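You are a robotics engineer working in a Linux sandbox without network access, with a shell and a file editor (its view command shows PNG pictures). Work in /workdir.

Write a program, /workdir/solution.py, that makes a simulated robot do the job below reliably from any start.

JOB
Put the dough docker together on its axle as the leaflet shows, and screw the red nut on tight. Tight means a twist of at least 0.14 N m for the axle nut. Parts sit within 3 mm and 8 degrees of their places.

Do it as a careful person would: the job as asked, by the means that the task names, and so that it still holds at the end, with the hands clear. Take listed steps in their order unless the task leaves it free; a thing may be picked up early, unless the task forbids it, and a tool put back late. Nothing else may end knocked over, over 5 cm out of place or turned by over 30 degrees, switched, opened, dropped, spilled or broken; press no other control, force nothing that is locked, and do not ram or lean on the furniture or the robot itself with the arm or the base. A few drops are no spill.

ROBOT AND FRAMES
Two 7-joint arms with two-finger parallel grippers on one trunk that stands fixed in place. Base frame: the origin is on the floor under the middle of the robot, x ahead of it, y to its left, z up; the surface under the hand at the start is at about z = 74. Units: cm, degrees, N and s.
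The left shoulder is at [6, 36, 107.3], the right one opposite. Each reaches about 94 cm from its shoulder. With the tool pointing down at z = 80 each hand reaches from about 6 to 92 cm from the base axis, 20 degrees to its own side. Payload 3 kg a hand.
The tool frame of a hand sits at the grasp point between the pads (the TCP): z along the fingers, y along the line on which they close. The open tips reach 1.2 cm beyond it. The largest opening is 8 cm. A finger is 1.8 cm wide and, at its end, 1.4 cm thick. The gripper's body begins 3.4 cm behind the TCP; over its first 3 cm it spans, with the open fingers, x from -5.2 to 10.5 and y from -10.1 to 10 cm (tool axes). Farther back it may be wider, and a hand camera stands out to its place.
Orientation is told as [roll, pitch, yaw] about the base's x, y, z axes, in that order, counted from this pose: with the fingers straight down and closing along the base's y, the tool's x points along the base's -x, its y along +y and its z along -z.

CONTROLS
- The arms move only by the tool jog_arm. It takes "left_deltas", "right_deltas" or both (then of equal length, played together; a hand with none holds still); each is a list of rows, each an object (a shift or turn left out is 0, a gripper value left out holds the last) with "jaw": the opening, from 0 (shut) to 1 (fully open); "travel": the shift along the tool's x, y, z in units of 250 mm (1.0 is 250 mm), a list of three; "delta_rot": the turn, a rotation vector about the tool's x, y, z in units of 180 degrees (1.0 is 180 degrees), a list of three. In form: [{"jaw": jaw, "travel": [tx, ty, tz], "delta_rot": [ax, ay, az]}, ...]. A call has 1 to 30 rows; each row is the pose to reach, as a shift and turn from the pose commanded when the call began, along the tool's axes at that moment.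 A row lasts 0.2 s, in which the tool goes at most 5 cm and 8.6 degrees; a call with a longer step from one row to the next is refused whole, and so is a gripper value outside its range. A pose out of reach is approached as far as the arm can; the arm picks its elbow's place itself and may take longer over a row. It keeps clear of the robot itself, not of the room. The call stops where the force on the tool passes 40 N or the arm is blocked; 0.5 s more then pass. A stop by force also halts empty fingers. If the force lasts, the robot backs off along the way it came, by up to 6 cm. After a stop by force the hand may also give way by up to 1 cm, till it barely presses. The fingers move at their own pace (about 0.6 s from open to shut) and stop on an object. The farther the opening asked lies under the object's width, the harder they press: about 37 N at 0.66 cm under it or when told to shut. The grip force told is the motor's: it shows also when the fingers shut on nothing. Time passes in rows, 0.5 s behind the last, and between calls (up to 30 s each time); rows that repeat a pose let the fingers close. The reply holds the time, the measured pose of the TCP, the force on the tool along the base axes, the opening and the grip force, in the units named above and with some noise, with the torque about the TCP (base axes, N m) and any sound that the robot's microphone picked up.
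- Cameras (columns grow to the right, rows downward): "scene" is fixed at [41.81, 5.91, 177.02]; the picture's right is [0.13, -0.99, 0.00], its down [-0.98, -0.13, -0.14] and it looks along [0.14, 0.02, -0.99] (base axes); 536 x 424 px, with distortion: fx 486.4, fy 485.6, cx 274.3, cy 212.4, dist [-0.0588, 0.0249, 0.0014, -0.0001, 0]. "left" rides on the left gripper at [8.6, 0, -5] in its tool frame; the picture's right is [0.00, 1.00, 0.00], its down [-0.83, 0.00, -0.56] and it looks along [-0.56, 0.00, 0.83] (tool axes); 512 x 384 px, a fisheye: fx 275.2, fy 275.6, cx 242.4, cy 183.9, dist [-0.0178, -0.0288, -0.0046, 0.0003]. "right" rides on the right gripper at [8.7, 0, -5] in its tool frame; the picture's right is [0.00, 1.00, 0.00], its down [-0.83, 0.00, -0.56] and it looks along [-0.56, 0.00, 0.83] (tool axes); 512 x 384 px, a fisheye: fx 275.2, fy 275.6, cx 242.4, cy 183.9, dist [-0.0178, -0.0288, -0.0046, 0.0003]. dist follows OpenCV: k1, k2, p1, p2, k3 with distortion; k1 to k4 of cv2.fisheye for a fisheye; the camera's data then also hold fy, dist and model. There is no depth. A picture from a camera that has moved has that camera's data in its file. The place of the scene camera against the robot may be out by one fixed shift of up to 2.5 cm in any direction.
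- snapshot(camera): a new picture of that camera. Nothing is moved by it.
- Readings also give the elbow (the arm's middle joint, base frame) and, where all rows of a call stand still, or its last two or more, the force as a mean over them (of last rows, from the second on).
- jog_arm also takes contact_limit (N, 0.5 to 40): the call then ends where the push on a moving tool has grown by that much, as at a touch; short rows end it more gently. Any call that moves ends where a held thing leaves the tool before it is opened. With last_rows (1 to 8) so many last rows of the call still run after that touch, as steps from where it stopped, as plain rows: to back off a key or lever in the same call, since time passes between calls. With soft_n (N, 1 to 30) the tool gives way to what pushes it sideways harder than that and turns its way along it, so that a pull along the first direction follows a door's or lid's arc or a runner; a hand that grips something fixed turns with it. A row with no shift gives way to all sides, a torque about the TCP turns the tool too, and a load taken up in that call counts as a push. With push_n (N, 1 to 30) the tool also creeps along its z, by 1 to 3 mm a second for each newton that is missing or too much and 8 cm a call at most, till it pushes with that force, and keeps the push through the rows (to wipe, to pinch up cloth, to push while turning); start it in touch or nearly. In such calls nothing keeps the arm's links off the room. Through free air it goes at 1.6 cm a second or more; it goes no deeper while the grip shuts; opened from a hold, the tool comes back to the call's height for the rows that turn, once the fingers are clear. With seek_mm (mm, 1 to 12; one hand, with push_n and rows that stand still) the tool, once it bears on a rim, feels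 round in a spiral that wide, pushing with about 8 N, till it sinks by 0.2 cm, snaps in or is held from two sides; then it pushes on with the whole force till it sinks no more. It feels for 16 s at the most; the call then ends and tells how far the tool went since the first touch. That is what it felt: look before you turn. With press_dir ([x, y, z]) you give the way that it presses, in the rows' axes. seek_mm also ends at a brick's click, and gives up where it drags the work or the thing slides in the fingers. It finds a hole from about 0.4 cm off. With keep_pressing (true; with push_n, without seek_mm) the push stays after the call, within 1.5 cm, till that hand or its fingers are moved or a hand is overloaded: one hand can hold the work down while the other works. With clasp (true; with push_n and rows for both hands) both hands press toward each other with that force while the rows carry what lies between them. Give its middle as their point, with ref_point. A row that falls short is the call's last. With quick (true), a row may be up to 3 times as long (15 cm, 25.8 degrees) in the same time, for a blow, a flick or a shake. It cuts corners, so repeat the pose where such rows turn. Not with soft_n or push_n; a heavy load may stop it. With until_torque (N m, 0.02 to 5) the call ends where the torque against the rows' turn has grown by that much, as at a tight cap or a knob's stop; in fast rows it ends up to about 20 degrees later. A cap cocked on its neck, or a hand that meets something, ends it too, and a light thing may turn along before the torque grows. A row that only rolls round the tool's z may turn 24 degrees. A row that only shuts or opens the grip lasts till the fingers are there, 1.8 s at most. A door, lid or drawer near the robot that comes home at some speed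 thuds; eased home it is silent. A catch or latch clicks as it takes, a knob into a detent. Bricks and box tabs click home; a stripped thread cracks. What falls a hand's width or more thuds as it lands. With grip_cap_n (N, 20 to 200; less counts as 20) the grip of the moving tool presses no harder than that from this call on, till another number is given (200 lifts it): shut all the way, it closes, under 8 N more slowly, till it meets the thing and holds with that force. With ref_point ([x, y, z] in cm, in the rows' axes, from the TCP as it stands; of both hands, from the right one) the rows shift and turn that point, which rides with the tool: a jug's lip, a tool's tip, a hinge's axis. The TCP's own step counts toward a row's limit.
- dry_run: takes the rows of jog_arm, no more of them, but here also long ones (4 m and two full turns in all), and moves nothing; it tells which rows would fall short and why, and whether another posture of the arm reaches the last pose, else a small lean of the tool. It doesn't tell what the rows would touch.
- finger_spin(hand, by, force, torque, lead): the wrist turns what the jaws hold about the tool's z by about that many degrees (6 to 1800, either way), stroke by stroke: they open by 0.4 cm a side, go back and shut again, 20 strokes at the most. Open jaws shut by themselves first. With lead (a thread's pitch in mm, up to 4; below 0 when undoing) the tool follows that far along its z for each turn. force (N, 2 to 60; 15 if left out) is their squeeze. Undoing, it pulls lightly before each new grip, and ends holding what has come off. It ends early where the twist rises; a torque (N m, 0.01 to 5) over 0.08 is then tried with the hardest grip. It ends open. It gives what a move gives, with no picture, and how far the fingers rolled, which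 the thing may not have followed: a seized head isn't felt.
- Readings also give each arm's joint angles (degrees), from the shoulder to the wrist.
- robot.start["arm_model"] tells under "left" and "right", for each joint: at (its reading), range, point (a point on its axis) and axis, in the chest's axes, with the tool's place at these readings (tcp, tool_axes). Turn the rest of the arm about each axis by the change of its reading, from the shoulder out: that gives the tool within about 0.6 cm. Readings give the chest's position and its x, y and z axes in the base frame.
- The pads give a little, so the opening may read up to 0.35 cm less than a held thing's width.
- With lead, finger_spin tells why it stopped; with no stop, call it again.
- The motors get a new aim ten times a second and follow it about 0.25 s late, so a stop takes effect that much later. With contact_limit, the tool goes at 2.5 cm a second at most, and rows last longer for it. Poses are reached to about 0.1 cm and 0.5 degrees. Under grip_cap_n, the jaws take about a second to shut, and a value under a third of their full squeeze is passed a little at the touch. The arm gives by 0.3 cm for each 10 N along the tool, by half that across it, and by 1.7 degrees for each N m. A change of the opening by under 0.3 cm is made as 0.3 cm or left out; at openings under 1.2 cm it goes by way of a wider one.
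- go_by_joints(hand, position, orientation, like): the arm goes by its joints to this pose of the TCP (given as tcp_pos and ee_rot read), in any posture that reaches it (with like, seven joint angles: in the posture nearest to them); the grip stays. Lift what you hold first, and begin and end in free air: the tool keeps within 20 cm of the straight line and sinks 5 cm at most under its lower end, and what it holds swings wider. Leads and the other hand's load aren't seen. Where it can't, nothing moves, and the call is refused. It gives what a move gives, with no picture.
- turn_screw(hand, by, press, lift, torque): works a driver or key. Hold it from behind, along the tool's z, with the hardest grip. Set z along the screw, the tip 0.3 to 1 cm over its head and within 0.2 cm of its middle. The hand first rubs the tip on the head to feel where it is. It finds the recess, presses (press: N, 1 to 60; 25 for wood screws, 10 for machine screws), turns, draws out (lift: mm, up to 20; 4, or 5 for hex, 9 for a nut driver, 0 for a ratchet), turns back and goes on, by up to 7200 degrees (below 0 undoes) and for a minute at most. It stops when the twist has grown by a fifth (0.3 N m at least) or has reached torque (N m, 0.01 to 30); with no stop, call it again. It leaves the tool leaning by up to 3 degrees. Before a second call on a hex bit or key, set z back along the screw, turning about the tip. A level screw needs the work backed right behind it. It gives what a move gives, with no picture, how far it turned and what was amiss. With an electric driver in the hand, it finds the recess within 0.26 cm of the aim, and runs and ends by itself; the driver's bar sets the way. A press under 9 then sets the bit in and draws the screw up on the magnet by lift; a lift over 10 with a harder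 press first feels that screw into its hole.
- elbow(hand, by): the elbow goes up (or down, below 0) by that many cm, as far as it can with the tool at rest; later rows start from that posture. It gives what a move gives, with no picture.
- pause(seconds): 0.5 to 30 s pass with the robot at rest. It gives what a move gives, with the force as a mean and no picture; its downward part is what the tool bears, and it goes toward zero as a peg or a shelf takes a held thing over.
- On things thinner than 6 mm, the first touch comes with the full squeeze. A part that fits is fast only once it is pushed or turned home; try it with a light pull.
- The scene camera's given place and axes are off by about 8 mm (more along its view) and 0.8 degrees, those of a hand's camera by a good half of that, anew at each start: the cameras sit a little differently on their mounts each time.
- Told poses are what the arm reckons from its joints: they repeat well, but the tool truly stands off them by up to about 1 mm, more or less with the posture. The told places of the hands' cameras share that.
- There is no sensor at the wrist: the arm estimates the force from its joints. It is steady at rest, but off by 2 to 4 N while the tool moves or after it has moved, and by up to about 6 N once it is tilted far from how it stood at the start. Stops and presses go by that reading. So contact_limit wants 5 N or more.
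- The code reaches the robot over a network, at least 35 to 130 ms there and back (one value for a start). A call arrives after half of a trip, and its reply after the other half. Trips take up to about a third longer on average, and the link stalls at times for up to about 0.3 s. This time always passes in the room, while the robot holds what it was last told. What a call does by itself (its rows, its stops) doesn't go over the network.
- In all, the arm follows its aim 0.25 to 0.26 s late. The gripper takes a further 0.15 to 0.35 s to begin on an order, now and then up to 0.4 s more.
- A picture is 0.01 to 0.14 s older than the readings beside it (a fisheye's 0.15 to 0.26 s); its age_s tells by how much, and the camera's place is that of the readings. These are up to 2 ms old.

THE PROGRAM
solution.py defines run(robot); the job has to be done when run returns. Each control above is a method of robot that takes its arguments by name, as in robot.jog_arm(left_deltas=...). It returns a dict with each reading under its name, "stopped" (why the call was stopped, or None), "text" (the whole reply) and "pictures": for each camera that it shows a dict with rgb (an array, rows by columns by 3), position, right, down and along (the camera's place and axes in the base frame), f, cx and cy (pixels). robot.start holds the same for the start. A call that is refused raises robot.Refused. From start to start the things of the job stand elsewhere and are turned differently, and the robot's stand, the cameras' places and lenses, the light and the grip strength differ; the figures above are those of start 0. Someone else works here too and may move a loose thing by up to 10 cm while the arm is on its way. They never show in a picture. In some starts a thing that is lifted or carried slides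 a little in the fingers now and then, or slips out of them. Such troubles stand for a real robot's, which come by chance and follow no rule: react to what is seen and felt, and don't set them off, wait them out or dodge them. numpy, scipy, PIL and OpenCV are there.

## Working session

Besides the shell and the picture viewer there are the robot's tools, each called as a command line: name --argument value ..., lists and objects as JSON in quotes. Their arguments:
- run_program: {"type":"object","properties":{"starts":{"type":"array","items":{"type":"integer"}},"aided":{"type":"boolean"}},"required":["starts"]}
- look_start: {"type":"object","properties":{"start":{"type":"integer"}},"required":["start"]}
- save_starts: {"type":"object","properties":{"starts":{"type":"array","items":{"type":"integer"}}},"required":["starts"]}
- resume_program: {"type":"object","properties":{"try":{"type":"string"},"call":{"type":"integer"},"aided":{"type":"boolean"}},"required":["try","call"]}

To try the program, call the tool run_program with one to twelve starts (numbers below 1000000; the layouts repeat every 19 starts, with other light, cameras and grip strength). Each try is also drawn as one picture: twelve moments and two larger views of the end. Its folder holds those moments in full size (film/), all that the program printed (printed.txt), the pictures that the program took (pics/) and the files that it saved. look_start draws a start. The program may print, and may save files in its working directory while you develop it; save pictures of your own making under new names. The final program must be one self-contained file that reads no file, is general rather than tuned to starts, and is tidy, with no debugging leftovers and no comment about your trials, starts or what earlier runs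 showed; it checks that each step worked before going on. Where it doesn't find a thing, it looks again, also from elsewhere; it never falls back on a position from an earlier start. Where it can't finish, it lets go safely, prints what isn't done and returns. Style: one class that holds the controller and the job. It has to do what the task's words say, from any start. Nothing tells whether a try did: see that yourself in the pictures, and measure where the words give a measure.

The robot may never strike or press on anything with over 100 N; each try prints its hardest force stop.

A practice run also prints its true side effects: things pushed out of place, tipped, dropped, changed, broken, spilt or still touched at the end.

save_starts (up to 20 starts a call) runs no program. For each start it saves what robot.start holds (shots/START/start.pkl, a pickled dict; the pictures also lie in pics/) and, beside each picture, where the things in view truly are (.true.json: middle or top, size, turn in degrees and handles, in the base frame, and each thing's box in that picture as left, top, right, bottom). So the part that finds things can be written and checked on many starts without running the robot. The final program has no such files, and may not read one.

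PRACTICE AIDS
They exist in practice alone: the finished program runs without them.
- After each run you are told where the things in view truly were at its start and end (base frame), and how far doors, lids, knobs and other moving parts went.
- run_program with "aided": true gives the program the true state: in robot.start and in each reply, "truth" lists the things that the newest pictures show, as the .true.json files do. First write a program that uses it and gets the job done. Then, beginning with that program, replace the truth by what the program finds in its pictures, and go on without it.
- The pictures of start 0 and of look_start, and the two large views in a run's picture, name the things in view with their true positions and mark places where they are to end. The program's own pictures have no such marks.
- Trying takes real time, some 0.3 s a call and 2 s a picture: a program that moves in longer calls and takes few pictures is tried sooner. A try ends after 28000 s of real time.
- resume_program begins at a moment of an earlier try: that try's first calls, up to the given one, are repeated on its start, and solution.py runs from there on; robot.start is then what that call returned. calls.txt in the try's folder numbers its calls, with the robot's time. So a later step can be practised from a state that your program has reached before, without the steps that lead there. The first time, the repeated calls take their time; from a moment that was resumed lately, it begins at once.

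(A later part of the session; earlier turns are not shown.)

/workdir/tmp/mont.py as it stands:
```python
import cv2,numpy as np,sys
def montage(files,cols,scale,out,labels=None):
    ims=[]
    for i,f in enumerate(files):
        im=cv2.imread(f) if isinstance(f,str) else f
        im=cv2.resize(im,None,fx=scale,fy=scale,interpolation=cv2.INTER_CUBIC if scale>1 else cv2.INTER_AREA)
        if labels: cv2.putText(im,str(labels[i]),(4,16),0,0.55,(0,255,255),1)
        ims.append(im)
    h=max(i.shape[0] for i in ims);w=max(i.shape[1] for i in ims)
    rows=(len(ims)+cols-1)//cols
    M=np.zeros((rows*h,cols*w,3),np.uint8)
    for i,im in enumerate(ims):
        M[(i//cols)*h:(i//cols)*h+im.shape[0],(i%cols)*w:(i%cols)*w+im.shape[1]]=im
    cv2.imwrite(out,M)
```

run_program --starts '[105,106,107,108,109,110,111,112,113]' --aided true

```text
start 105: the program ran to its end; ended at 81 s after 69 calls; force stops 0; side effects: none; picture: runs/014_start105/film.png
truly, at the start (base frame, cm): end disc middle [58.6, -0.9, 74.4], turned -172.0 degrees; pin wheel middle [76.1, 20.0, 74.6], turned -112.0 degrees; wheel spacer middle [49.9, 6.8, 74.5], turned 165.0 degrees; pin wheel middle [49.6, -0.8, 74.6], turned 19.0 degrees; wheel spacer middle [62.5, -21.8, 74.5], turned 127.0 degrees; pin wheel middle [62.8, 19.3, 74.6], turned 78.0 degrees; wheel spacer middle [74.8, -17.8, 74.5], turned 44.0 degrees; pin wheel middle [74.1, 33.5, 74.6], turned 162.0 degrees; wheel spacer middle [69.6, -17.3, 74.5], turned -38.0 degrees; pin wheel middle [90.0, 35.0, 74.6], turned 58.0 degrees; end disc middle [80.6, -2.4, 74.4], turned -24.0 degrees; axle nut middle [56.0, -8.4, 74.9], turned 52.0 degrees; stone spring middle [60.3, -31.5, 74.8], turned -90.0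 degrees; docker frame middle [68.3, -1.4, 82.8], turned -90.0 degrees; bed stone middle [60.3, -38.5, 74.8], turned -90.0 degrees; crank washer middle [67.3, -31.5, 74.2], turned -90.0 degrees
truly, at the end (base frame, cm): end disc middle [58.6, -0.9, 74.4], turned -172.0 degrees; pin wheel middle [76.1, 20.0, 74.6], turned -112.0 degrees; wheel spacer middle [49.9, 6.8, 74.5], turned 165.0 degrees; pin wheel middle [49.6, -0.8, 74.6], turned 19.0 degrees; wheel spacer middle [62.5, -21.8, 74.5], turned 127.0 degrees; pin wheel middle [62.8, 19.3, 74.6], turned 78.0 degrees; wheel spacer middle [74.8, -17.8, 74.5], turned 44.0 degrees; pin wheel middle [74.1, 33.5, 74.6], turned 162.0 degrees; wheel spacer middle [69.6, -17.3, 74.5], turned -38.0 degrees; pin wheel middle [90.0, 35.0, 74.6], turned 58.0 degrees; end disc middle [80.6, -2.4, 74.4], turned -24.0 degrees; axle nut middle [56.0, -8.4, 74.9], turned 52.0 degrees; docker frame middle [68.3, -1.4, 82.8], turned -90.0 degrees; dough docker leaflet middle [96.2, -4.3, 87.3], turned -91.0 degrees; stone spring middle [60.3, -31.5, 74.8], turned -90.0 degrees; bed stone middle [60.3, -38.5, 74.8], turned -90.0 degrees

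start 106: the program ran to its end; ended at 79 s after 69 calls; force stops 0; side effects: none; picture: runs/014_start106/film.png
truly, at the start (base frame, cm): end disc middle [78.5, -25.7, 74.4], turned 105.0 degrees; pin wheel middle [76.1, 34.6, 74.6], turned 89.0 degrees; wheel spacer middle [52.2, -2.6, 74.5], turned 132.0 degrees; pin wheel middle [51.5, 4.4, 74.6], turned 51.0 degrees; wheel spacer middle [76.6, -12.1, 74.5], turned 42.0 degrees; pin wheel middle [57.7, -14.6, 74.6], turned 82.0 degrees; wheel spacer middle [77.5, -0.7, 74.5], turned -88.0 degrees; pin wheel middle [65.8, 28.7, 74.6], turned -82.0 degrees; wheel spacer middle [61.0, 11.9, 74.5], turned 92.0 degrees; pin wheel middle [73.2, 21.0, 74.6], turned 162.0 degrees; end disc middle [80.4, 6.8, 74.4], turned -162.0 degrees; axle nut middle [60.8, -0.5, 74.9], turned 96.0 degrees; stone spring middle [60.3, -31.5, 74.8], turned -90.0 degrees; bed stone middle [60.3, -38.5, 74.8], turned -90.0 degrees; stone casing middle [68.8, -38.5, 76.6], turned -90.0 degrees; crank washer middle [67.3, -31.5, 74.2], turned -90.0 degrees
truly, at the end (base frame, cm): end disc middle [78.5, -25.7, 74.4], turned 105.0 degrees; pin wheel middle [76.1, 34.6, 74.6], turned 89.0 degrees; wheel spacer middle [52.2, -2.6, 74.5], turned 132.0 degrees; pin wheel middle [51.5, 4.4, 74.6], turned 51.0 degrees; wheel spacer middle [76.6, -12.1, 74.5], turned 42.0 degrees; pin wheel middle [57.7, -14.6, 74.6], turned 82.0 degrees; wheel spacer middle [77.5, -0.7, 74.5], turned -88.0 degrees; pin wheel middle [65.8, 28.7, 74.6], turned -82.0 degrees; wheel spacer middle [61.0, 11.9, 74.5], turned 92.0 degrees; pin wheel middle [73.2, 21.0, 74.6], turned 162.0 degrees; end disc middle [80.4, 6.8,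 74.4], turned -162.0 degrees; axle nut middle [60.8, -0.5, 74.9], turned 96.0 degrees; docker frame middle [68.3, -1.4, 82.8], turned -90.0 degrees; dough docker leaflet middle [96.7, 0.2, 87.3], turned -90.0 degrees; stone spring middle [60.3, -31.5, 74.8], turned -90.0 degrees; bed stone middle [60.3, -38.5, 74.8], turned -90.0 degrees

start 107: the program ran to its end; ended at 80 s after 69 calls; force stops 0; side effects: none; picture: runs/014_start107/film.png
truly, at the start (base frame, cm): end disc middle [59.3, 35.9, 74.4], turned -1.0 degrees; pin wheel middle [45.5, 19.5, 74.6], turned -144.0 degrees; wheel spacer middle [44.4, 2.4, 74.5], turned -124.0 degrees; pin wheel middle [77.4, 16.0, 74.6], turned -153.0 degrees; wheel spacer middle [67.4, -16.1, 74.5], turned 48.0 degrees; pin wheel middle [55.6, -5.5, 74.6], turned -73.0 degrees; wheel spacer middle [68.2, -9.9, 74.5], turned -57.0 degrees; pin wheel middle [70.1, 28.8, 74.6], turned -6.0 degrees; wheel spacer middle [73.1, -5.4, 74.5], turned -95.0 degrees; pin wheel middle [59.4, 23.0, 74.6], turned -139.0 degrees; end disc middle [71.1, -0.3, 74.4], turned 2.0 degrees; axle nut middle [69.4, 15.8, 74.9], turned -35.0 degrees; docker frame middle [63.3, 3.6, 82.8], turned -90.0 degrees; stone spring middle [55.3, -26.5, 74.8], turned -90.0 degrees
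truly, at the end (base frame, cm): end disc middle [59.3, 35.9, 74.4], turned -1.0 degrees; pin wheel middle [45.5, 19.5, 74.6], turned -144.0 degrees; wheel spacer middle [44.4, 2.4, 74.5], turned -124.0 degrees; pin wheel middle [77.4, 16.0, 74.6], turned -153.0 degrees; wheel spacer middle [67.4, -16.1, 74.5], turned 48.0 degrees; pin wheel middle [55.6, -5.5, 74.6], turned -73.0 degrees; wheel spacer middle [68.2, -9.9, 74.5], turned -57.0 degrees; pin wheel middle [70.1, 28.8, 74.6], turned -6.0 degrees; wheel spacer middle [73.1, -5.4, 74.5], turned -95.0 degrees; pin wheel middle [59.4, 23.0, 74.6], turned -139.0 degrees; end disc middle [71.1, -0.3, 74.4], turned 2.0 degrees; axle nut middle [69.4, 15.8, 74.9], turned -35.0 degrees; docker frame middle [63.3, 3.6, 82.8], turned -90.0 degrees; bed stone middle [55.3, -33.5, 74.8], turned -90.0 degrees; dough docker leaflet middle [93.7, 7.0, 87.3], turned -90.0 degrees; stone spring middle [55.3, -26.5, 74.8], turned -90.0 degrees

start 108: the program ran to its end; ended at 78 s after 69 calls; force stops 0; side effects: none; picture: runs/014_start108/film.png
truly, at the start (base frame, cm): end disc middle [57.2, -5.1, 74.4], turned -72.0 degrees; pin wheel middle [49.0, -20.4, 74.6], turned 21.0 degrees; wheel spacer middle [73.7, -12.1, 74.5], turned 47.0 degrees; pin wheel middle [64.6, 22.1, 74.6], turned -112.0 degrees; wheel spacer middle [55.7, -16.8, 74.5], turned -155.0 degrees; pin wheel middle [47.1, 7.8, 74.6], turned 177.0 degrees; wheel spacer middle [57.5, -11.8, 74.5], turned 15.0 degrees; pin wheel middle [72.7, 37.1, 74.6], turned 38.0 degrees; wheel spacer middle [76.0, 12.0, 74.5], turned -138.0 degrees; pin wheel middle [51.0, -0.7, 74.6], turned -86.0 degrees; end disc middle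 [71.3, -5.7, 74.4], turned 36.0 degrees; axle nut middle [69.8, -19.8, 74.9], turned -80.0 degrees; docker frame middle [63.3, -1.4, 82.8], turned -90.0 degrees; stone spring middle [55.3, -31.5, 74.8], turned -90.0 degrees; crank washer middle [62.3, -31.5, 74.2], turned -90.0 degrees; bed stone middle [55.3, -38.5, 74.8], turned -90.0 degrees
truly, at the end (base frame, cm): end disc middle [57.2, -5.1, 74.4], turned -72.0 degrees; pin wheel middle [49.0, -20.4, 74.6], turned 21.0 degrees; wheel spacer middle [73.7, -12.1, 74.5], turned 47.0 degrees; pin wheel middle [64.6, 22.1, 74.6], turned -112.0 degrees; wheel spacer middle [55.7, -16.8, 74.5], turned -155.0 degrees; pin wheel middle [47.1, 7.8, 74.6], turned 177.0 degrees; wheel spacer middle [57.5, -11.8, 74.5], turned 15.0 degrees; pin wheel middle [72.7, 37.1, 74.6], turned 38.0 degrees; wheel spacer middle [76.0, 12.0, 74.5], turned -138.0 degrees; pin wheel middle [51.0, -0.7, 74.6], turned -86.0 degrees; end disc middle [71.3, -5.7, 74.4], turned 36.0 degrees; axle nut middle [69.8, -19.8, 74.9], turned -80.0 degrees; docker frame middle [63.3, -1.4, 82.8], turned -90.0 degrees; dough docker leaflet middle [91.8, 3.9, 87.3], turned -90.0 degrees; stone spring middle [55.3, -31.5, 74.8], turned -90.0 degrees; bed stone middle [55.3, -38.5, 74.8], turned -90.0 degrees

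start 109: the program ran to its end; ended at 77 s after 69 calls; force stops 0; side effects: none; picture: runs/014_start109/film.png
truly, at the start (base frame, cm): end disc middle [53.4, -11.1, 74.4], turned 125.0 degrees; pin wheel middle [59.7, 4.5, 74.6], turned -133.0 degrees; wheel spacer middle [69.5, -13.9, 74.5], turned 69.0 degrees; pin wheel middle [50.0, 20.0, 74.6], turned -21.0 degrees; wheel spacer middle [64.9, -23.7, 74.5], turned 11.0 degrees; pin wheel middle [80.4, -17.0, 74.6], turned -28.0 degrees; wheel spacer middle [77.7, -8.3, 74.5], turned 134.0 degrees; pin wheel middle [49.1, 7.5, 74.6], turned -130.0 degrees; wheel spacer middle [67.3, -18.7, 74.5], turned 110.0 degrees; pin wheel middle [83.9, -6.8, 74.6], turned 164.0 degrees; end disc middle [83.2, 30.5, 74.4], turned 140.0 degrees; axle nut middle [76.2, 10.5, 74.9], turned 3.0 degrees; stone spring middle [60.3, -31.5, 74.8], turned -90.0 degrees; docker frame middle [68.3, -1.3, 82.8], turned -90.0 degrees; stone casing middle [68.8, -38.5, 76.6], turned -90.0 degrees; crank washer middle [67.3, -31.5, 74.2], turned -90.0 degrees
truly, at the end (base frame, cm): end disc middle [53.4, -11.1, 74.4], turned 125.0 degrees; pin wheel middle [59.7, 4.5, 74.6], turned -133.0 degrees; wheel spacer middle [69.5, -13.9, 74.5], turned 69.0 degrees; pin wheel middle [50.0, 20.0, 74.6], turned -21.0 degrees; wheel spacer middle [64.9, -23.7, 74.5], turned 11.0 degrees; pin wheel middle [80.4, -17.0, 74.6], turned -28.0 degrees; wheel spacer middle [77.7, -8.3, 74.5], turned 134.0 degrees; pin wheel middle [49.1, 7.5, 74.6], turned -130.0 degrees; wheel spacer middle [67.3, -18.7, 74.5], turned 110.0 degrees; pin wheel middle [83.9, -6.8, 74.6], turned 164.0 degrees; end disc middle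 [83.2, 30.5, 74.4], turned 140.0 degrees; axle nut middle [76.2, 10.5, 74.9], turned 3.0 degrees; docker frame middle [68.3, -1.3, 82.8], turned -90.0 degrees; dough docker leaflet middle [98.7, 2.0, 87.3], turned -90.0 degrees; stone spring middle [60.3, -31.5, 74.8], turned -90.0 degrees; bed stone middle [60.3, -38.5, 74.8], turned -90.0 degrees

start 110: the program ran to its end; ended at 81 s after 69 calls; force stops 0; side effects: none; picture: runs/014_start110/film.png
truly, at the start (base frame, cm): end disc middle [74.3, -3.0, 74.4], turned -42.0 degrees; pin wheel middle [70.1, 13.1, 74.6], turned 126.0 degrees; wheel spacer middle [56.7, 21.5, 74.5], turned 39.0 degrees; pin wheel middle [65.4, 44.3, 74.6], turned 5.0 degrees; wheel spacer middle [45.5, -11.7, 74.5], turned 96.0 degrees; pin wheel middle [36.7, 20.0, 74.6], turned 173.0 degrees; wheel spacer middle [53.6, 2.4, 74.5], turned 89.0 degrees; pin wheel middle [58.4, 32.4, 74.6], turned -96.0 degrees; wheel spacer middle [71.5, 5.9, 74.5], turned 35.0 degrees; pin wheel middle [71.1, 25.3, 74.6], turned -102.0 degrees; end disc middle [51.4, 19.6, 74.4], turned -15.0 degrees; axle nut middle [45.5, -4.9, 74.9], turned 166.0 degrees; docker frame middle [63.3, 3.6, 82.8], turned -90.0 degrees; stone spring middle [55.3, -26.5, 74.8], turned -90.0 degrees; crank washer middle [62.3, -26.5, 74.2], turned -90.0 degrees; bed stone middle [55.3, -33.5, 74.8], turned -90.0 degrees
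truly, at the end (base frame, cm): end disc middle [74.3, -3.0, 74.4], turned -42.0 degrees; pin wheel middle [70.1, 13.1, 74.6], turned 126.0 degrees; wheel spacer middle [56.7, 21.5, 74.5], turned 39.0 degrees; pin wheel middle [65.4, 44.3, 74.6], turned 5.0 degrees; wheel spacer middle [45.5, -11.7, 74.5], turned 96.0 degrees; pin wheel middle [36.7, 20.0, 74.6], turned 173.0 degrees; wheel spacer middle [53.6, 2.4, 74.5], turned 89.0 degrees; pin wheel middle [58.4, 32.4, 74.6], turned -96.0 degrees; wheel spacer middle [71.5, 5.9, 74.5], turned 35.0 degrees; pin wheel middle [71.1, 25.3, 74.6], turned -102.0 degrees; end disc middle [51.4, 19.6, 74.4], turned -15.0 degrees; axle nut middle [45.5, -4.9, 74.9], turned 166.0 degrees; docker frame middle [63.3, 3.6, 82.8], turned -90.0 degrees; dough docker leaflet middle [90.7, -2.1, 87.3], turned -85.0 degrees; bed stone middle [55.3, -33.5, 74.8], turned -90.0 degrees; stone spring middle [55.3, -26.5, 74.8], turned -90.0 degrees

start 111: the program ran to its end; ended at 80 s after 69 calls; force stops 0; side effects: none; picture: runs/014_start111/film.png
truly, at the start (base frame, cm): end disc middle [71.1, 15.9, 74.4], turned -110.0 degrees; pin wheel middle [45.9, 7.9, 74.6], turned 166.0 degrees; wheel spacer middle [73.4, -4.9, 74.5], turned -16.0 degrees; pin wheel middle [61.7, 9.4, 74.6], turned -40.0 degrees; wheel spacer middle [59.6, -29.2, 74.5], turned -19.0 degrees; pin wheel middle [57.9, 28.8, 74.6], turned -175.0 degrees; wheel spacer middle [42.6, -9.5, 74.5], turned -120.0 degrees; pin wheel middle [70.5, -16.2, 74.6], turned 58.0 degrees; wheel spacer middle [62.6, -21.3, 74.5], turned -98.0 degrees; pin wheel middle [74.5, 25.9, 74.6], turned 133.0 degrees; end disc middle [70.2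, 35.0, 74.4], turned 161.0 degrees; axle nut middle [53.6, -3.6, 74.9], turned 139.0 degrees; docker frame middle [63.3, -6.4, 82.8], turned -90.0 degrees; crank nut middle [70.3, -36.0, 74.9], turned -90.0 degrees; dough docker leaflet middle [90.4, -3.3, 87.3], turned -88.0 degrees; crank washer middle [62.3, -36.5, 74.2], turned -90.0 degrees
truly, at the end (base frame, cm): end disc middle [71.1, 15.9, 74.4], turned -110.0 degrees; pin wheel middle [45.9, 7.9, 74.6], turned 166.0 degrees; wheel spacer middle [73.4, -4.9, 74.5], turned -16.0 degrees; pin wheel middle [61.7, 9.4, 74.6], turned -40.0 degrees; wheel spacer middle [59.6, -29.2, 74.5], turned -19.0 degrees; pin wheel middle [57.9, 28.8, 74.6], turned -175.0 degrees; wheel spacer middle [42.6, -9.5, 74.5], turned -120.0 degrees; pin wheel middle [70.5, -16.2, 74.6], turned 58.0 degrees; wheel spacer middle [62.6, -21.3, 74.5], turned -98.0 degrees; pin wheel middle [74.5, 25.9, 74.6], turned 133.0 degrees; end disc middle [70.2, 35.0, 74.4], turned 161.0 degrees; axle nut middle [53.6, -3.6, 74.9], turned 139.0 degrees; docker frame middle [63.3, -6.4, 82.8], turned -90.0 degrees; dough docker leaflet middle [90.4, -3.3, 87.3], turned -88.0 degrees; stone spring middle [55.3, -36.5, 74.8], turned -90.0 degrees; bed stone middle [55.3, -43.5, 74.8], turned -90.0 degrees

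start 112: the program ran to its end; ended at 80 s after 69 calls; force stops 0; side effects: none; picture: runs/014_start112/film.png
truly, at the start (base frame, cm): end disc middle [65.3, 17.9, 74.4], turned -137.0 degrees; pin wheel middle [62.6, 26.0, 74.6], turned 105.0 degrees; wheel spacer middle [54.7, 1.9, 74.5], turned 11.0 degrees; pin wheel middle [35.1, 10.9, 74.6], turned -175.0 degrees; pin wheel middle [53.9, 23.9, 74.6], turned 171.0 degrees; wheel spacer middle [44.0, 4.0, 74.5], turned -158.0 degrees; pin wheel middle [60.9, 36.4, 74.6], turned -38.0 degrees; wheel spacer middle [68.5, -17.1, 74.5], turned 34.0 degrees; pin wheel middle [74.9, 31.6, 74.6], turned 154.0 degrees; end disc middle [74.4, -12.6, 74.4], turned -73.0 degrees; axle nut middle [76.0, 3.4, 74.9], turned 40.0 degrees; docker frame middle [63.3, -1.3, 82.8], turned -90.0 degrees; stone spring middle [55.3, -31.5, 74.8], turned -90.0 degrees; crank washer middle [62.3, -31.5, 74.2], turned -90.0 degrees; crank nut middle [70.3, -31.0, 74.9], turned -90.0 degrees; stone casing middle [63.8, -38.5, 76.6], turned -90.0 degrees
truly, at the end (base frame, cm): end disc middle [65.3, 17.9, 74.4], turned -137.0 degrees; pin wheel middle [62.6, 26.0, 74.6], turned 105.0 degrees; wheel spacer middle [54.7, 1.9, 74.5], turned 11.0 degrees; pin wheel middle [35.1, 10.9, 74.6], turned -175.0 degrees; wheel spacer middle [67.7, -2.7, 74.5], turned -4.0 degrees; pin wheel middle [53.9, 23.9, 74.6], turned 171.0 degrees; wheel spacer middle [44.0, 4.0, 74.5], turned -158.0 degrees; pin wheel middle [60.9, 36.4, 74.6], turned -38.0 degrees; wheel spacer middle [68.5, -17.1, 74.5], turned 34.0 degrees; pin wheel middle [74.9, 31.6, 74.6], turned 154.0 degrees; end disc middle [74.4,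 -12.6, 74.4], turned -73.0 degrees; axle nut middle [76.0, 3.4, 74.9], turned 40.0 degrees; docker frame middle [63.3, -1.3, 82.8], turned -90.0 degrees; stone spring middle [55.3, -31.5, 74.8], turned -90.0 degrees; bed stone middle [55.3, -38.5, 74.8], turned -90.0 degrees; dough docker leaflet middle [92.7, -1.5, 87.3], turned -91.0 degrees

start 113: the program ran to its end; ended at 78 s after 69 calls; force stops 0; side effects: none; picture: runs/014_start113/film.png
truly, at the start (base frame, cm): end disc middle [54.4, 0.1, 74.4], turned 132.0 degrees; pin wheel middle [56.5, -21.2, 74.6], turned -96.0 degrees; wheel spacer middle [71.4, -13.7, 74.5], turned 50.0 degrees; pin wheel middle [46.3, 6.0, 74.6], turned 177.0 degrees; wheel spacer middle [70.5, -5.1, 74.5], turned 156.0 degrees; pin wheel middle [69.5, 19.0, 74.6], turned -169.0 degrees; wheel spacer middle [47.2, -10.2, 74.5], turned -66.0 degrees; pin wheel middle [56.5, 24.3, 74.6], turned 160.0 degrees; wheel spacer middle [49.7, -26.8, 74.5], turned 45.0 degrees; pin wheel middle [77.1, 8.2, 74.6], turned 141.0 degrees; end disc middle [77.8, 23.5, 74.4], turned 151.0 degrees; axle nut middle [52.3, -12.8, 74.9], turned 21.0 degrees; docker frame middle [63.3, -6.3, 82.8], turned -90.0 degrees; stone spring middle [55.3, -36.5, 74.8], turned -90.0 degrees; crank washer middle [62.3, -36.5, 74.2], turned -90.0 degrees; bed stone middle [55.3, -43.5, 74.8], turned -90.0 degrees
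truly, at the end (base frame, cm): end disc middle [54.4, 0.1, 74.4], turned 132.0 degrees; pin wheel middle [56.5, -21.2, 74.6], turned -96.0 degrees; wheel spacer middle [71.4, -13.7, 74.5], turned 50.0 degrees; pin wheel middle [46.3, 6.0, 74.6], turned 177.0 degrees; wheel spacer middle [70.5, -5.1, 74.5], turned 156.0 degrees; pin wheel middle [69.5, 19.0, 74.6], turned -169.0 degrees; wheel spacer middle [47.2, -10.2, 74.5], turned -66.0 degrees; pin wheel middle [56.5, 24.3, 74.6], turned 160.0 degrees; wheel spacer middle [49.7, -26.8, 74.5], turned 45.0 degrees; pin wheel middle [77.1, 8.2, 74.6], turned 141.0 degrees; end disc middle [77.8, 23.5, 74.4], turned 151.0 degrees; axle nut middle [52.3, -12.8, 74.9], turned 21.0 degrees; docker frame middle [63.3, -6.3, 82.8], turned -90.0 degrees; stone spring middle [55.3, -36.5, 74.8], turned -90.0 degrees; bed stone middle [55.3, -43.5, 74.8], turned -90.0 degrees; dough docker leaflet middle [92.9, -10.2, 87.3], turned -90.0 degrees
```

```bash
cd /workdir && paste runs/014_start105/err.txt runs/014_start106/err.txt
```

```text
move [-0.04  0.02  0.02] [-0.3, 0.2, -0.2]	move [-0.03 -0.05  0.  ] [-0.1, 0.0, 0.0]
pause [-0.04  0.    0.03] [-0.3, 0.2, -0.4]	pause [-0.03 -0.04 -0.01] [-0.1, 0.1, -0.3]
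pause [-0.04  0.    0.03] [-0.3, 0.2, -0.4]	pause [-0.03 -0.05  0.  ] [-0.1, 0.0, -0.3]
null move [-0.04  0.    0.03] [-0.3, 0.2, -0.4]	null move [-0.03 -0.05 -0.01] [-0.1, 0.0, -0.3]
null move [-0.04  0.    0.03] [-0.3, 0.2, -0.4]	null move [-0.03 -0.04 -0.01] [-0.1, 0.0, -0.3]
null move [-0.04  0.    0.03] [-0.3, 0.2, -0.4]	null move [-0.03 -0.05 -0.01] [-0.1, 0.0, -0.3]
up down [-0.04  0.01  0.06] [-0.3, 0.1, -0.4]	up down [ 0.02 -0.05  0.  ] [-0.1, 0.0, -0.3]
up down [-0.07 -0.07  0.08] [-0.3, 0.1, -0.5]	up down [0.04 0.02 0.04] [-0.1, 0.0, -0.3]
up down [-0.07 -0.07  0.08] [-0.3, 0.1, -0.5]	up down [ 0.04 -0.02  0.03] [-0.1, 0.0, -0.3]
sync+correct [ 0.03  0.02 -0.08] [0.2, 0.1, 0.1]	sync+correct [ 0.03 -0.03  0.01] [-0.1, 0.0, 0.2]
sync+correct [0.03 0.02 0.02] [0.2, 0.1, 0.1]	sync+correct [-0.03  0.05 -0.04] [-0.1, 0.0, 0.2]
sync+correct [0.03 0.03 0.02] [-0.3, 0.1, 0.1]	sync+correct [-0.04  0.04 -0.05] [-0.1, 0.0, -0.3]
sync+correct [-0.06  0.01 -0.07] [0.1, -0.4, 0.1]	sync+correct [-0.02 -0.05  0.04] [0.3, 0.1, 0.1]
pause+sync+correct [ 0.04 -0.06  0.03] [-0.3, 0.1, 0.0]	pause+sync+correct [-0.04 -0.04  0.06] [0.2, 0.0, 0.1]
pause+sync+correct [0.03 0.02 0.03] [0.2, 0.1, -0.5]	pause+sync+correct [ 0.04  0.02 -0.08] [-0.2, -0.5, 0.1]
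pause+sync+correct [-0.03  0.   -0.01] [0.2, 0.1, 0.1]	pause+sync+correct [-0.04  0.02  0.04] [0.2, 0.4, -0.3]
pause+sync+correct [0.08 0.02 0.02] [-0.3, 0.1, 0.6]	pause+sync+correct [-0.03  0.02  0.04] [-0.3, -0.2, 0.2]
guarded down [ 0.06 -0.03 -0.03] [-0.3, 0.1, 0.5]	guarded down [ 0.04 -0.02  0.02] [-0.2, -0.2, 0.2]
guarded down [0.07 0.04 0.02] [-0.3, 0.1, 0.5]	guarded down [0.03 0.04 0.03] [-0.2, -0.2, 0.2]
guarded down [0.05 0.02 0.02] [-0.3, 0.1, 0.5]	guarded down [-0.02  0.01  0.02] [-0.2, -0.2, 0.2]
```

```bash
cd /workdir && cat > dev/data.py <<'EOF'
import pickle,glob,numpy as np,sys
sys.path.insert(0,'/workdir/tmp')
from mont import montage
KIND={'pin wheel':'wheel','end disc':'disc','wheel spacer':'spacer','axle nut':'nut'}
STARTS=list(range(95,114))
def load(s):
    pics,T=pickle.load(open(glob.glob(f'/workdir/runs/01[34]_start{s}/log.pkl')[0],'rb'))
    parts=[]
    for t in T:
        if t['name'] in KIND and not any(np.hypot(*(p[1]-t['centre'][:2]))<1 for p in parts): parts.append((KIND[t['name']],np.array(t['centre'][:2]),t['yaw']))
    f=[t for t in T if t['name']=='docker frame'][0]; l=[t for t in T if t['name']=='dough docker leaflet'][0]
    return pics,parts,np.array(f['centre'][:2])+[0,7.35],l,T
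EOF
cd dev && python3 -c "
from data import *
pics,parts,A,l,T=load(100); print(l)
montage([p['rgb'][...,::-1].copy() for h,t,p in pics],4,0.75,'../tmp/a.png',[h+' '+t for h,t,p in pics])
ims=[];lab=[]
for s in STARTS:
    pics=load(s)[0]; ims.append(pics[10][2]['rgb'][:300,70:430,::-1].copy()); lab.append(s)
montage(ims,5,0.85,'../tmp/b.png',lab)
"
```

```text
{'name': 'dough docker leaflet', 'centre': [103.1, -10.4, 87.3], 'size': [42.0, 19.3, 26.5], 'yaw': -89.0, 'tilt': 0, 'foot_top_z': [74.0, 100.5]}
```

View /workdir/tmp/a.png

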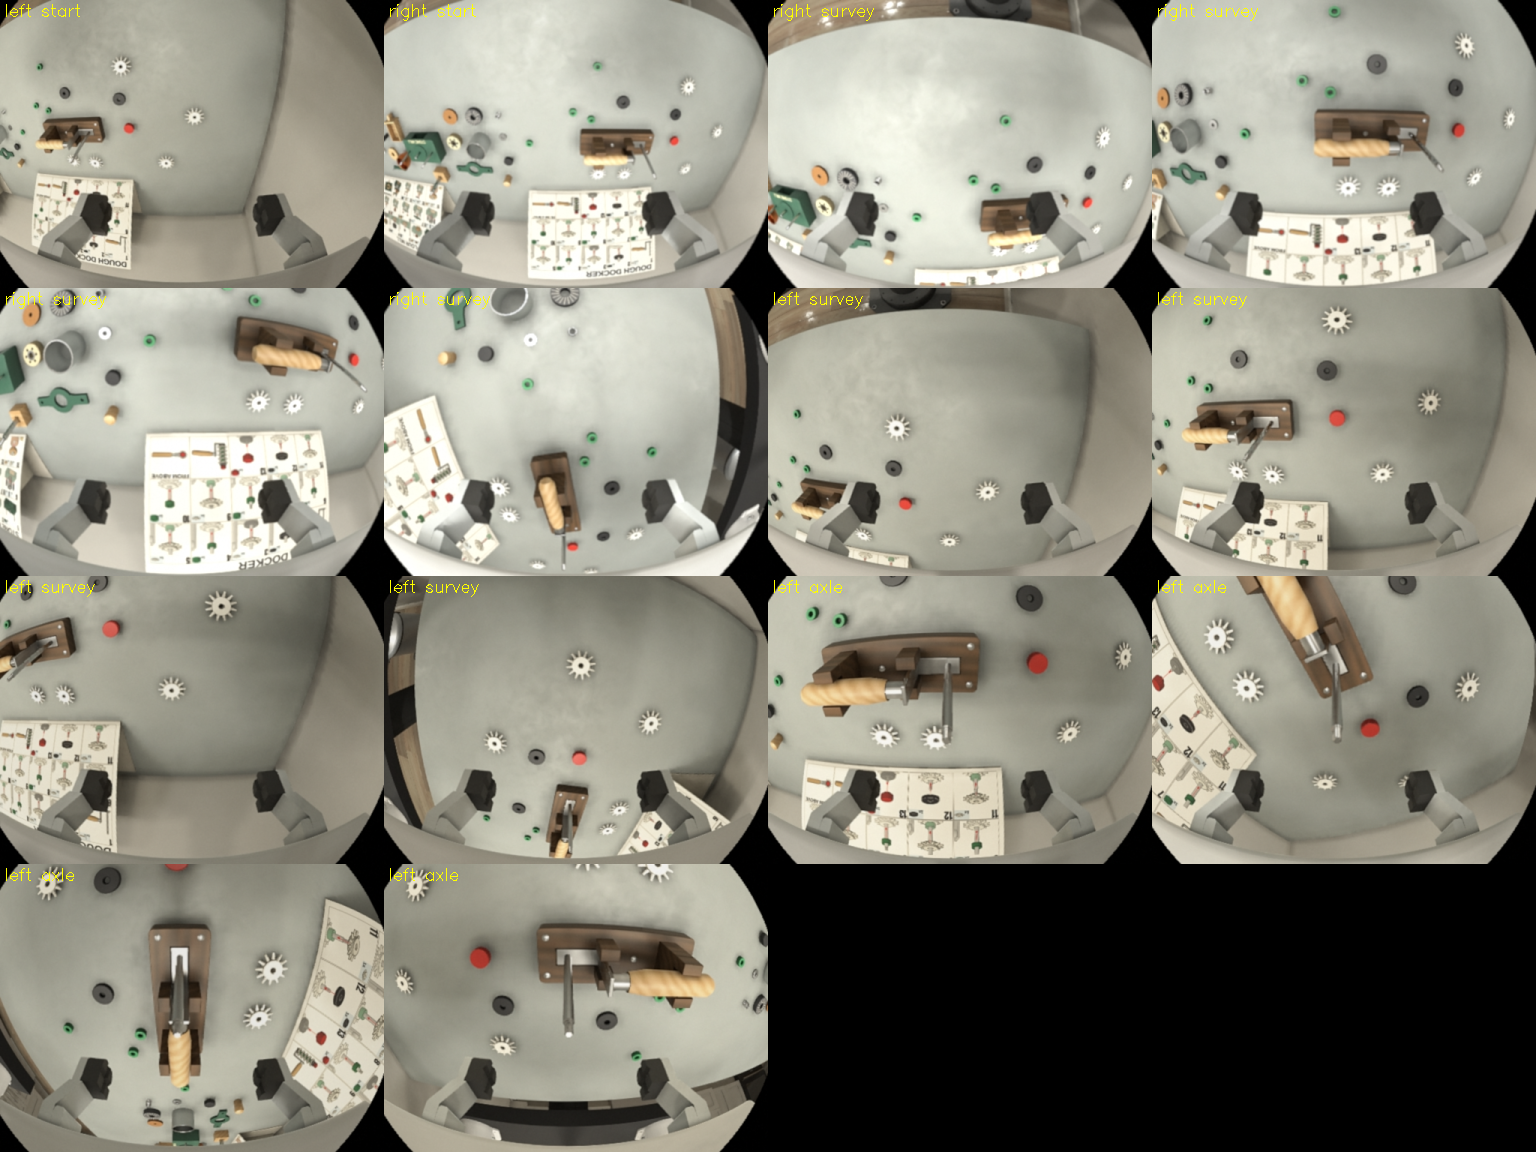

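View /workdir/tmp/b.png

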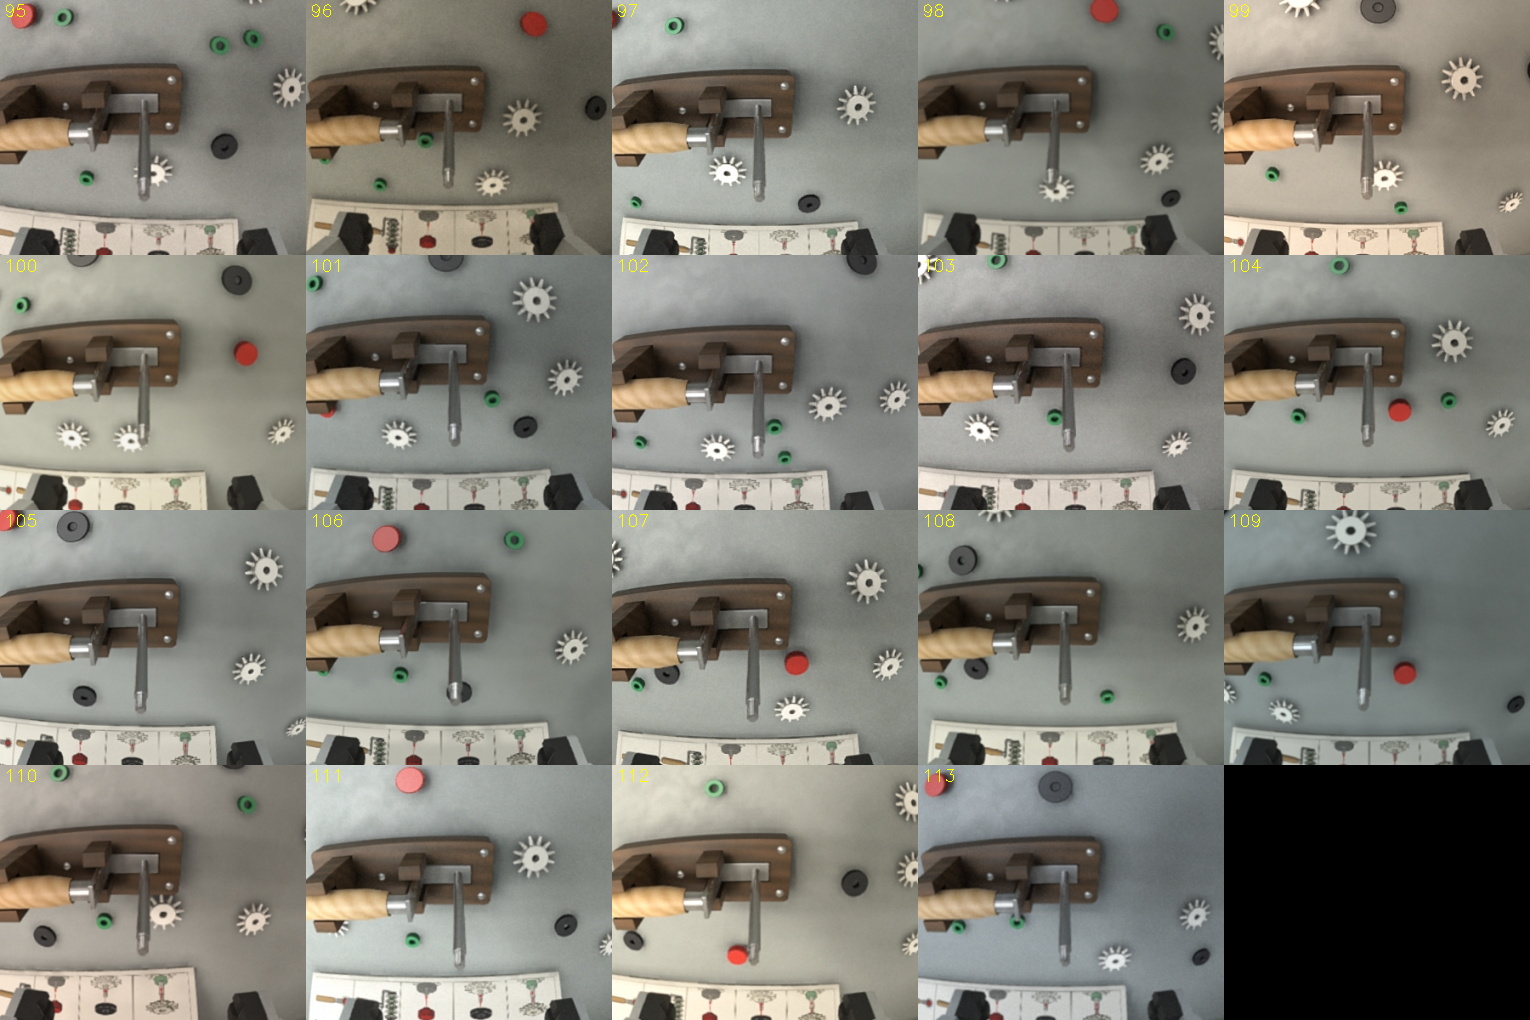

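```bash
cd /workdir/dev && cat > vis.py <<'EOF'
from types import SimpleNamespace as Record

import cv2
import numpy as np
from scipy import ndimage
from scipy.optimize import least_squares
from scipy.spatial.transform import Rotation

TABLE = 74.0
SHAPES = {
    'disc': Record(radius=1.65, body=1.62, under=0.0, height=0.8, bore=0.45),
    'wheel': Record(radius=2.5, body=1.48, under=0.0, height=1.2, bore=0.47),
    'spacer': Record(radius=0.9, body=0.88, under=0.0, height=1.0, bore=0.45),
    'nut': Record(radius=1.35, body=1.32, under=0.55, height=1.7, bore=0.0),
}
CELL = 0.2
CORNER = np.array([20.0, -65.0])
GRID = np.stack(np.meshgrid(np.arange(475), np.arange(650), indexing='ij'), -1) * CELL + CORNER
FINGER_ROW = 245


def lift(xy, z):
    xy = np.asarray(xy, float)
    return np.concatenate([xy, np.broadcast_to(z, xy.shape[:-1])[..., None]], -1)


def make_view(picture, mount):
    axes = np.column_stack([picture['right'], picture['down'], picture['along']])
    return Record(rgb=picture['rgb'], lens=picture['dist'],
                  focal=np.array([picture['f'], picture['fy']]), middle=np.array([picture['cx'], picture['cy']]),
                  eye=picture['position'] + axes @ mount[:3], axes=axes @ Rotation.from_rotvec(mount[3:]).as_matrix())


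def stretch(view, angle):
    return np.polyval([*view.lens[::-1], 1], np.minimum(angle, 1.2) ** 2)


def project(view, points):
    local = (points - view.eye) @ view.axes
    off_axis = np.hypot(local[..., :1], local[..., 1:2]) + 1e-9
    angle = np.arctan2(off_axis, local[..., 2:])
    return view.middle + view.focal * local[..., :2] / off_axis * angle * stretch(view, angle)


def rays(view, pixels):
    flat = (pixels - view.middle) / view.focal
    angle = radius = np.hypot(flat[..., :1], flat[..., 1:]) + 1e-9
    for _ in range(6):
        angle = radius / stretch(view, angle)
    return np.concatenate([flat / radius * np.sin(angle), np.cos(angle)], -1) @ view.axes.T


def in_frame(view, pixels, margin=0):
    return ((pixels > margin + 1).all(-1) & (pixels[..., 1] < FINGER_ROW - margin)
            & (np.linalg.norm(pixels - view.middle, axis=-1) < 245 - margin))


def from_above(view, z):
    points = lift(GRID, z)
    pixels = project(view, points).astype(np.float32)
    valid = in_frame(view, pixels) & (np.linalg.norm(GRID - view.eye[:2], axis=-1) < 1.6 * (view.eye[2] - z))
    image = cv2.remap(view.rgb, pixels, None, cv2.INTER_LINEAR)
    nearest = ndimage.distance_transform_edt(~valid[::2, ::2], return_distances=False, return_indices=True)
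    ground = cv2.medianBlur(image[::2, ::2][tuple(nearest)], 35)
    ground = cv2.resize(ground, image.shape[1::-1])
    return np.log((image + np.float32(8)) / (ground + np.float32(8))) * valid[..., None], valid, ground


def ring_filter(image, inner, outer, wave=lambda angle: 1):
    x, y = np.mgrid[-16:17, -16:17] * CELL
    r = np.hypot(x, y)
    ring = np.clip(np.minimum(r - inner, outer - r) / CELL + .5, 0, 1)
    return cv2.filter2D(image, -1, np.float32(ring * wave(np.arctan2(y, x)) / ring.sum()))


def likely_parts(view):
    tint, valid, _ = from_above(view, TABLE + 0.7)
    light = tint.mean(-1)
    redness = tint @ np.float32([1, -2, 1])
    dark = -light - 1.5 * np.abs(tint[..., 0] - tint[..., 2]) - np.abs(redness)
    cues = {'spacer': np.clip(-redness / .5, 0, 1), 'nut': np.clip(redness / .6, 0, 1), 'disc': np.clip(dark / .35, 0, 1)}
    scores = {kind: ring_filter(cue, SHAPES[kind].bore - .1, SHAPES[kind].body)
              - ring_filter(cue, SHAPES[kind].body + .4, SHAPES[kind].body + 1) for kind, cue in cues.items()}
    pins = ring_filter(light, 1.7, 2.4, lambda a: np.cos(12 * a)) + 1j * ring_filter(light, 1.7, 2.4, lambda a: np.sin(12 * a))
    spread = ring_filter(light ** 2, 1.7, 2.4) - ring_filter(light, 1.7, 2.4) ** 2
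    scores['wheel'] = 1.8 * np.abs(pins) / np.sqrt(np.abs(spread) + .03 ** 2)
    found = []
    for kind, score in scores.items():
        for i, j in np.argwhere((score > .4) & (score == ndimage.maximum_filter(score, 11)) & valid):
            found.append(Record(kind=kind, foot=lift(GRID[i, j], TABLE), spin=np.angle(pins[i, j]) / 12, score=score[i, j]))
    return found


def layers(shape, origin, slope, blur, spin, scale):
    def inside(depth):
        return .5 + .5 * np.tanh(depth / blur)

    top = origin + slope * (shape.height - .04)
    bottom = origin + slope * (shape.under + .04)
    nearest = top + (bottom - top) * np.clip((top.conj() * (top - bottom)).real / (abs(top - bottom) ** 2 + 1e-9), 0, 1)
    face, whole = inside(shape.body * scale - abs(top)), inside(shape.body * scale - abs(nearest))
    shade = .5 + .5 * np.tanh((shape.body - abs(origin)) / .5)
    parts = [face, whole - face]
    if shape.bore:
        mouth = inside(shape.bore - abs(top))
        parts = [face - mouth, whole - face, mouth, mouth * inside(shape.bore - abs(bottom))]
    if shape.radius > shape.body + .5:
        level = origin + slope * shape.height / 2
        across = abs(level) * abs((np.angle(level) - spin + np.pi / 12) % (np.pi / 6) - np.pi / 12)
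        beyond = inside(shape.radius - abs(level)) * (1 - face) * inside(abs(level) - shape.body)
        for width in (.2, .45):
            parts.append(inside(width - .1 * (abs(level) - shape.body) - across) * beyond)
        parts.append(beyond)
    return np.column_stack([*parts, shade * (1 - whole), 1 - whole, origin.real * (1 - whole), origin.imag * (1 - whole)])


def fit_part(view, part):
    shape = SHAPES[part.kind]
    centre = part.foot + [0, 0, shape.height / 2]
    footprint = np.linalg.norm(centre - view.eye) / view.focal[0]
    reach = 1.3 * (shape.radius + .7) / footprint
    steps = np.arange(-int(reach), reach, max(1, int(reach / 26)))
    pixels = np.stack(np.meshgrid(steps, steps), -1).reshape(-1, 2) + project(view, centre).round()
    ray = rays(view, pixels)
    slope = (ray[:, 0] + 1j * ray[:, 1]) / ray[:, 2]
    origin = complex(*(view.eye - part.foot)[:2]) + slope * (part.foot[2] - view.eye[2])
    near = np.min([abs(origin + slope * h) for h in (shape.under, shape.height)], 0) < shape.radius + .45
    keep = near & in_frame(view, pixels)
    if keep.sum() < max(.9 * near.sum(), 30):
        return None
    colours = view.rgb[tuple(pixels[keep, ::-1].astype(int).T)].astype(float)
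    origin, slope = origin[keep], slope[keep]

    def explain(x):
        model = layers(shape, origin - complex(*x[:2]), slope, 1.4 * footprint, part.spin + x[2], 1 + x[3])
        paint = np.linalg.solve(model.T @ model + 1e-3 * np.eye(model.shape[1]), model.T @ colours)
        return (model @ paint - colours).ravel(), paint

    best = least_squares(lambda x: np.r_[explain(x)[0], x[2:]], np.zeros(4), method='lm', xtol=1e-2, ftol=1e-3, max_nfev=60, diff_step=None)
    error, paint = explain(best.x)
    return Record(kind=part.kind, foot=part.foot + [*best.x[:2], 0], spin=part.spin + best.x[2], scale=1 + best.x[3],
                  misfit=error.std() / (colours - colours.mean(0)).std(), paint=paint, score=getattr(part, 'score', 0))
EOF
cat > t6.py <<'EOF'
from vis import *
from data import *
import time
from multiprocessing import Pool
def job(s):
    cv2.setNumThreads(1)
    pics,parts,A,l,T=load(s); out=[]; t1=t2=0
    for n,(h,tag,p) in enumerate(pics):
        v=make_view(p,np.zeros(6)); t=time.time(); C=likely_parts(v); t1+=time.time()-t; t=time.time()
        for c in C:
            f=fit_part(v,c)
            if f is None: continue
            d=min(np.linalg.norm(q[1]-f.foot[:2]) for q in parts if q[0]==c.kind)
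            near=min(T,key=lambda t:np.linalg.norm(f.foot[:2]-t['centre'][:2])); nm=near['name'] if np.linalg.norm(f.foot[:2]-near['centre'][:2])<2.5 else ''
            f.s=s; f.n=n; f.d=d; f.name=nm; f.range=np.linalg.norm(f.foot-v.eye); f.rel=f.foot[:2]-A; f.leaf=f.foot[0]>l['centre'][0]-9.6; out.append(f)
        t2+=time.time()-t
    return out,t1/len(pics),t2/len(pics)
if __name__=='__main__':
    R=Pool(2).map(job,STARTS); print([round(r[1],2) for r in R[:3]],[round(r[2],2) for r in R[:3]])
    pickle.dump(sum([r[0] for r in R],[]),open('../tmp/det.pkl','wb'))
EOF
export OMP_NUM_THREADS=1 OPENBLAS_NUM_THREADS=1; time python3 t6.py; python3 -c "import matplotlib; print(matplotlib.__version__)"
```

```text
[0.2, 0.19, 0.19] [0.24, 0.19, 0.19]
real	0m56.445s
user	1m44.888s
sys	0m3.691s
Traceback (most recent call last):
  File "<string>", line 1, in <module>
    import matplotlib; print(matplotlib.__version__)
    ^^^^^^^^^^^^^^^^^
ModuleNotFoundError: No module named 'matplotlib'
```

```bash
cd /workdir/dev && cat > t7.py <<'EOF'
from vis import *
from data import *
from collections import Counter
D=pickle.load(open('../tmp/det.pkl','rb'))
np.set_printoptions(precision=2,suppress=True,linewidth=200)
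def q(a): return np.percentile(a,[0,2,20,50,80,98,100]) if len(a) else None
for k in SHAPES:
    for name,S in (('true',[f for f in D if f.kind==k and f.d<1.8]),('false',[f for f in D if f.kind==k and f.d>=1.8 and not f.leaf]),('leaf',[f for f in D if f.kind==k and f.d>=1.8 and f.leaf])):
        print(k,name,len(S),'score',q([f.score for f in S]),'misfit',q([f.misfit for f in S]),'scale',q([f.scale for f in S]))
        if name=='false': print('   ',Counter((f.name,tuple((f.rel/4).round()*4) if not f.name else '') for f in S if f.misfit<.4 and abs(f.scale-1)<.15).most_common(8))
for s in STARTS:
    parts=load(s)[1]
    n=[sum(1 for f in D if f.s==s and f.kind==p[0] and np.linalg.norm(f.foot[:2]-p[1])<1.8 and f.n<10 and f.misfit<.4) for p in parts]
    print(s,len(parts),sorted(zip(n,[p[0] for p in parts]))[:3])
EOF
python3 t7.py
```

```text
disc true 294 score [0.44 0.65 0.79 0.86 0.92 0.96 0.99] misfit [0.08 0.13 0.17 0.2  0.26 0.62 0.84] scale [ 0.53  0.93  1.    1.03  1.06  1.12 19.4 ]
disc false 1242 score [0.4  0.4  0.43 0.49 0.6  0.85 0.9 ] misfit [0.06 0.17 0.32 0.52 0.64 0.8  0.91] scale [-0.13  0.29  0.64  0.88  1.26  4.04 37.59]
    [(('crank nut', ''), 83), (('', (np.float64(-0.0), np.float64(-60.0))), 12), (('', (np.float64(4.0), np.float64(-60.0))), 6), (('stone casing', ''), 3), (('', (np.float64(0.0), np.float64(0.0))), 3), (('end disc', ''), 3), (('', (np.float64(12.0), np.float64(-48.0))), 2), (('', (np.float64(0.0), np.float64(4.0))), 2)]
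disc leaf 555 score [0.4  0.4  0.44 0.5  0.64 0.88 0.96] misfit [0.14 0.26 0.48 0.61 0.75 0.9  0.92] scale [ 0.22  0.42  0.71  0.91  1.12  6.48 64.72]
wheel true 625 score [0.4  0.5  0.78 0.92 1.02 1.12 1.17] misfit [0.16 0.18 0.22 0.26 0.31 0.44 0.8 ] scale [0.52 0.94 0.98 1.   1.02 1.06 1.13]
wheel false 833 score [0.4  0.4  0.4  0.41 0.42 0.46 0.81] misfit [0.29 0.59 0.84 0.92 0.96 0.97 0.98] scale [ 0.29  0.56  1.    1.29  1.59 22.14 66.93]
    [(('pin wheel', ''), 13), (('', (np.float64(-8.0), np.float64(20.0))), 1)]
wheel leaf 34 score [0.4  0.4  0.4  0.41 0.42 0.43 0.44] misfit [0.59 0.6  0.64 0.7  0.88 0.97 0.97] scale [ 0.72  0.77  1.13 17.92 45.73 68.41 73.22]
spacer true 577 score [0.45 0.75 0.89 0.94 0.97 0.98 0.99] misfit [0.07 0.12 0.16 0.2  0.25 0.4  0.67] scale [-0.34  0.89  1.02  1.06  1.09  1.13  1.18]
spacer false 255 score [0.4  0.4  0.43 0.47 0.53 0.75 0.87] misfit [0.14 0.21 0.4  0.5  0.6  0.69 0.77] scale [0.47 0.61 1.14 1.35 1.7  2.5  3.21]
    [(('wheel spacer', ''), 4), (('', (np.float64(12.0), np.float64(-56.0))), 1), (('', (np.float64(12.0), np.float64(-20.0))), 1)]
spacer leaf 100 score [0.4  0.41 0.44 0.5  0.62 0.8  0.91] misfit [0.16 0.16 0.32 0.44 0.53 0.64 0.67] scale [0.64 0.7  1.09 1.27 1.59 2.03 2.09]
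nut true 150 score [0.63 0.73 0.85 0.93 0.97 0.99 0.99] misfit [0.1  0.11 0.19 0.24 0.27 0.33 0.71] scale [0.66 0.74 0.83 0.92 1.   1.04 1.07]
nut false 3 score [0.73 0.73 0.73 0.73 0.81 0.86 0.86] misfit [0.2  0.2  0.21 0.23 0.28 0.3  0.31] scale [0.86 0.86 0.87 0.88 1.02 1.1  1.11]
    [(('axle nut', ''), 3)]
nut leaf 116 score [0.43 0.45 0.61 0.74 0.8  0.9  0.92] misfit [0.15 0.17 0.28 0.34 0.39 0.49 0.51] scale [0.47 0.48 0.6  0.81 1.01 1.2  1.27]
95 12 [(3, 'wheel'), (4, 'wheel'), (5, 'disc')]
96 12 [(2, 'wheel'), (3, 'wheel'), (4, 'disc')]
97 12 [(2, 'wheel'), (3, 'spacer'), (4, 'spacer')]
98 12 [(3, 'disc'), (4, 'spacer'), (4, 'wheel')]
99 12 [(3, 'nut'), (4, 'spacer'), (4, 'wheel')]
100 12 [(2, 'wheel'), (3, 'wheel'), (3, 'wheel')]
101 12 [(3, 'spacer'), (3, 'spacer'), (3, 'wheel')]
102 12 [(2, 'wheel'), (4, 'disc'), (4, 'wheel')]
103 12 [(4, 'nut'), (4, 'spacer'), (4, 'wheel')]
104 12 [(3, 'disc'), (4, 'wheel'), (4, 'wheel')]
105 12 [(2, 'wheel'), (4, 'wheel'), (4, 'wheel')]
106 12 [(3, 'wheel'), (5, 'wheel'), (5, 'wheel')]
107 12 [(3, 'spacer'), (3, 'wheel'), (4, 'disc')]
108 12 [(3, 'wheel'), (3, 'wheel'), (3, 'wheel')]
109 12 [(3, 'wheel'), (4, 'wheel'), (5, 'spacer')]
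110 12 [(3, 'wheel'), (4, 'nut'), (4, 'wheel')]
111 12 [(3, 'wheel'), (4, 'disc'), (4, 'spacer')]
112 12 [(3, 'spacer'), (3, 'spacer'), (3, 'wheel')]
113 12 [(3, 'spacer'), (3, 'wheel'), (4, 'disc')]
```

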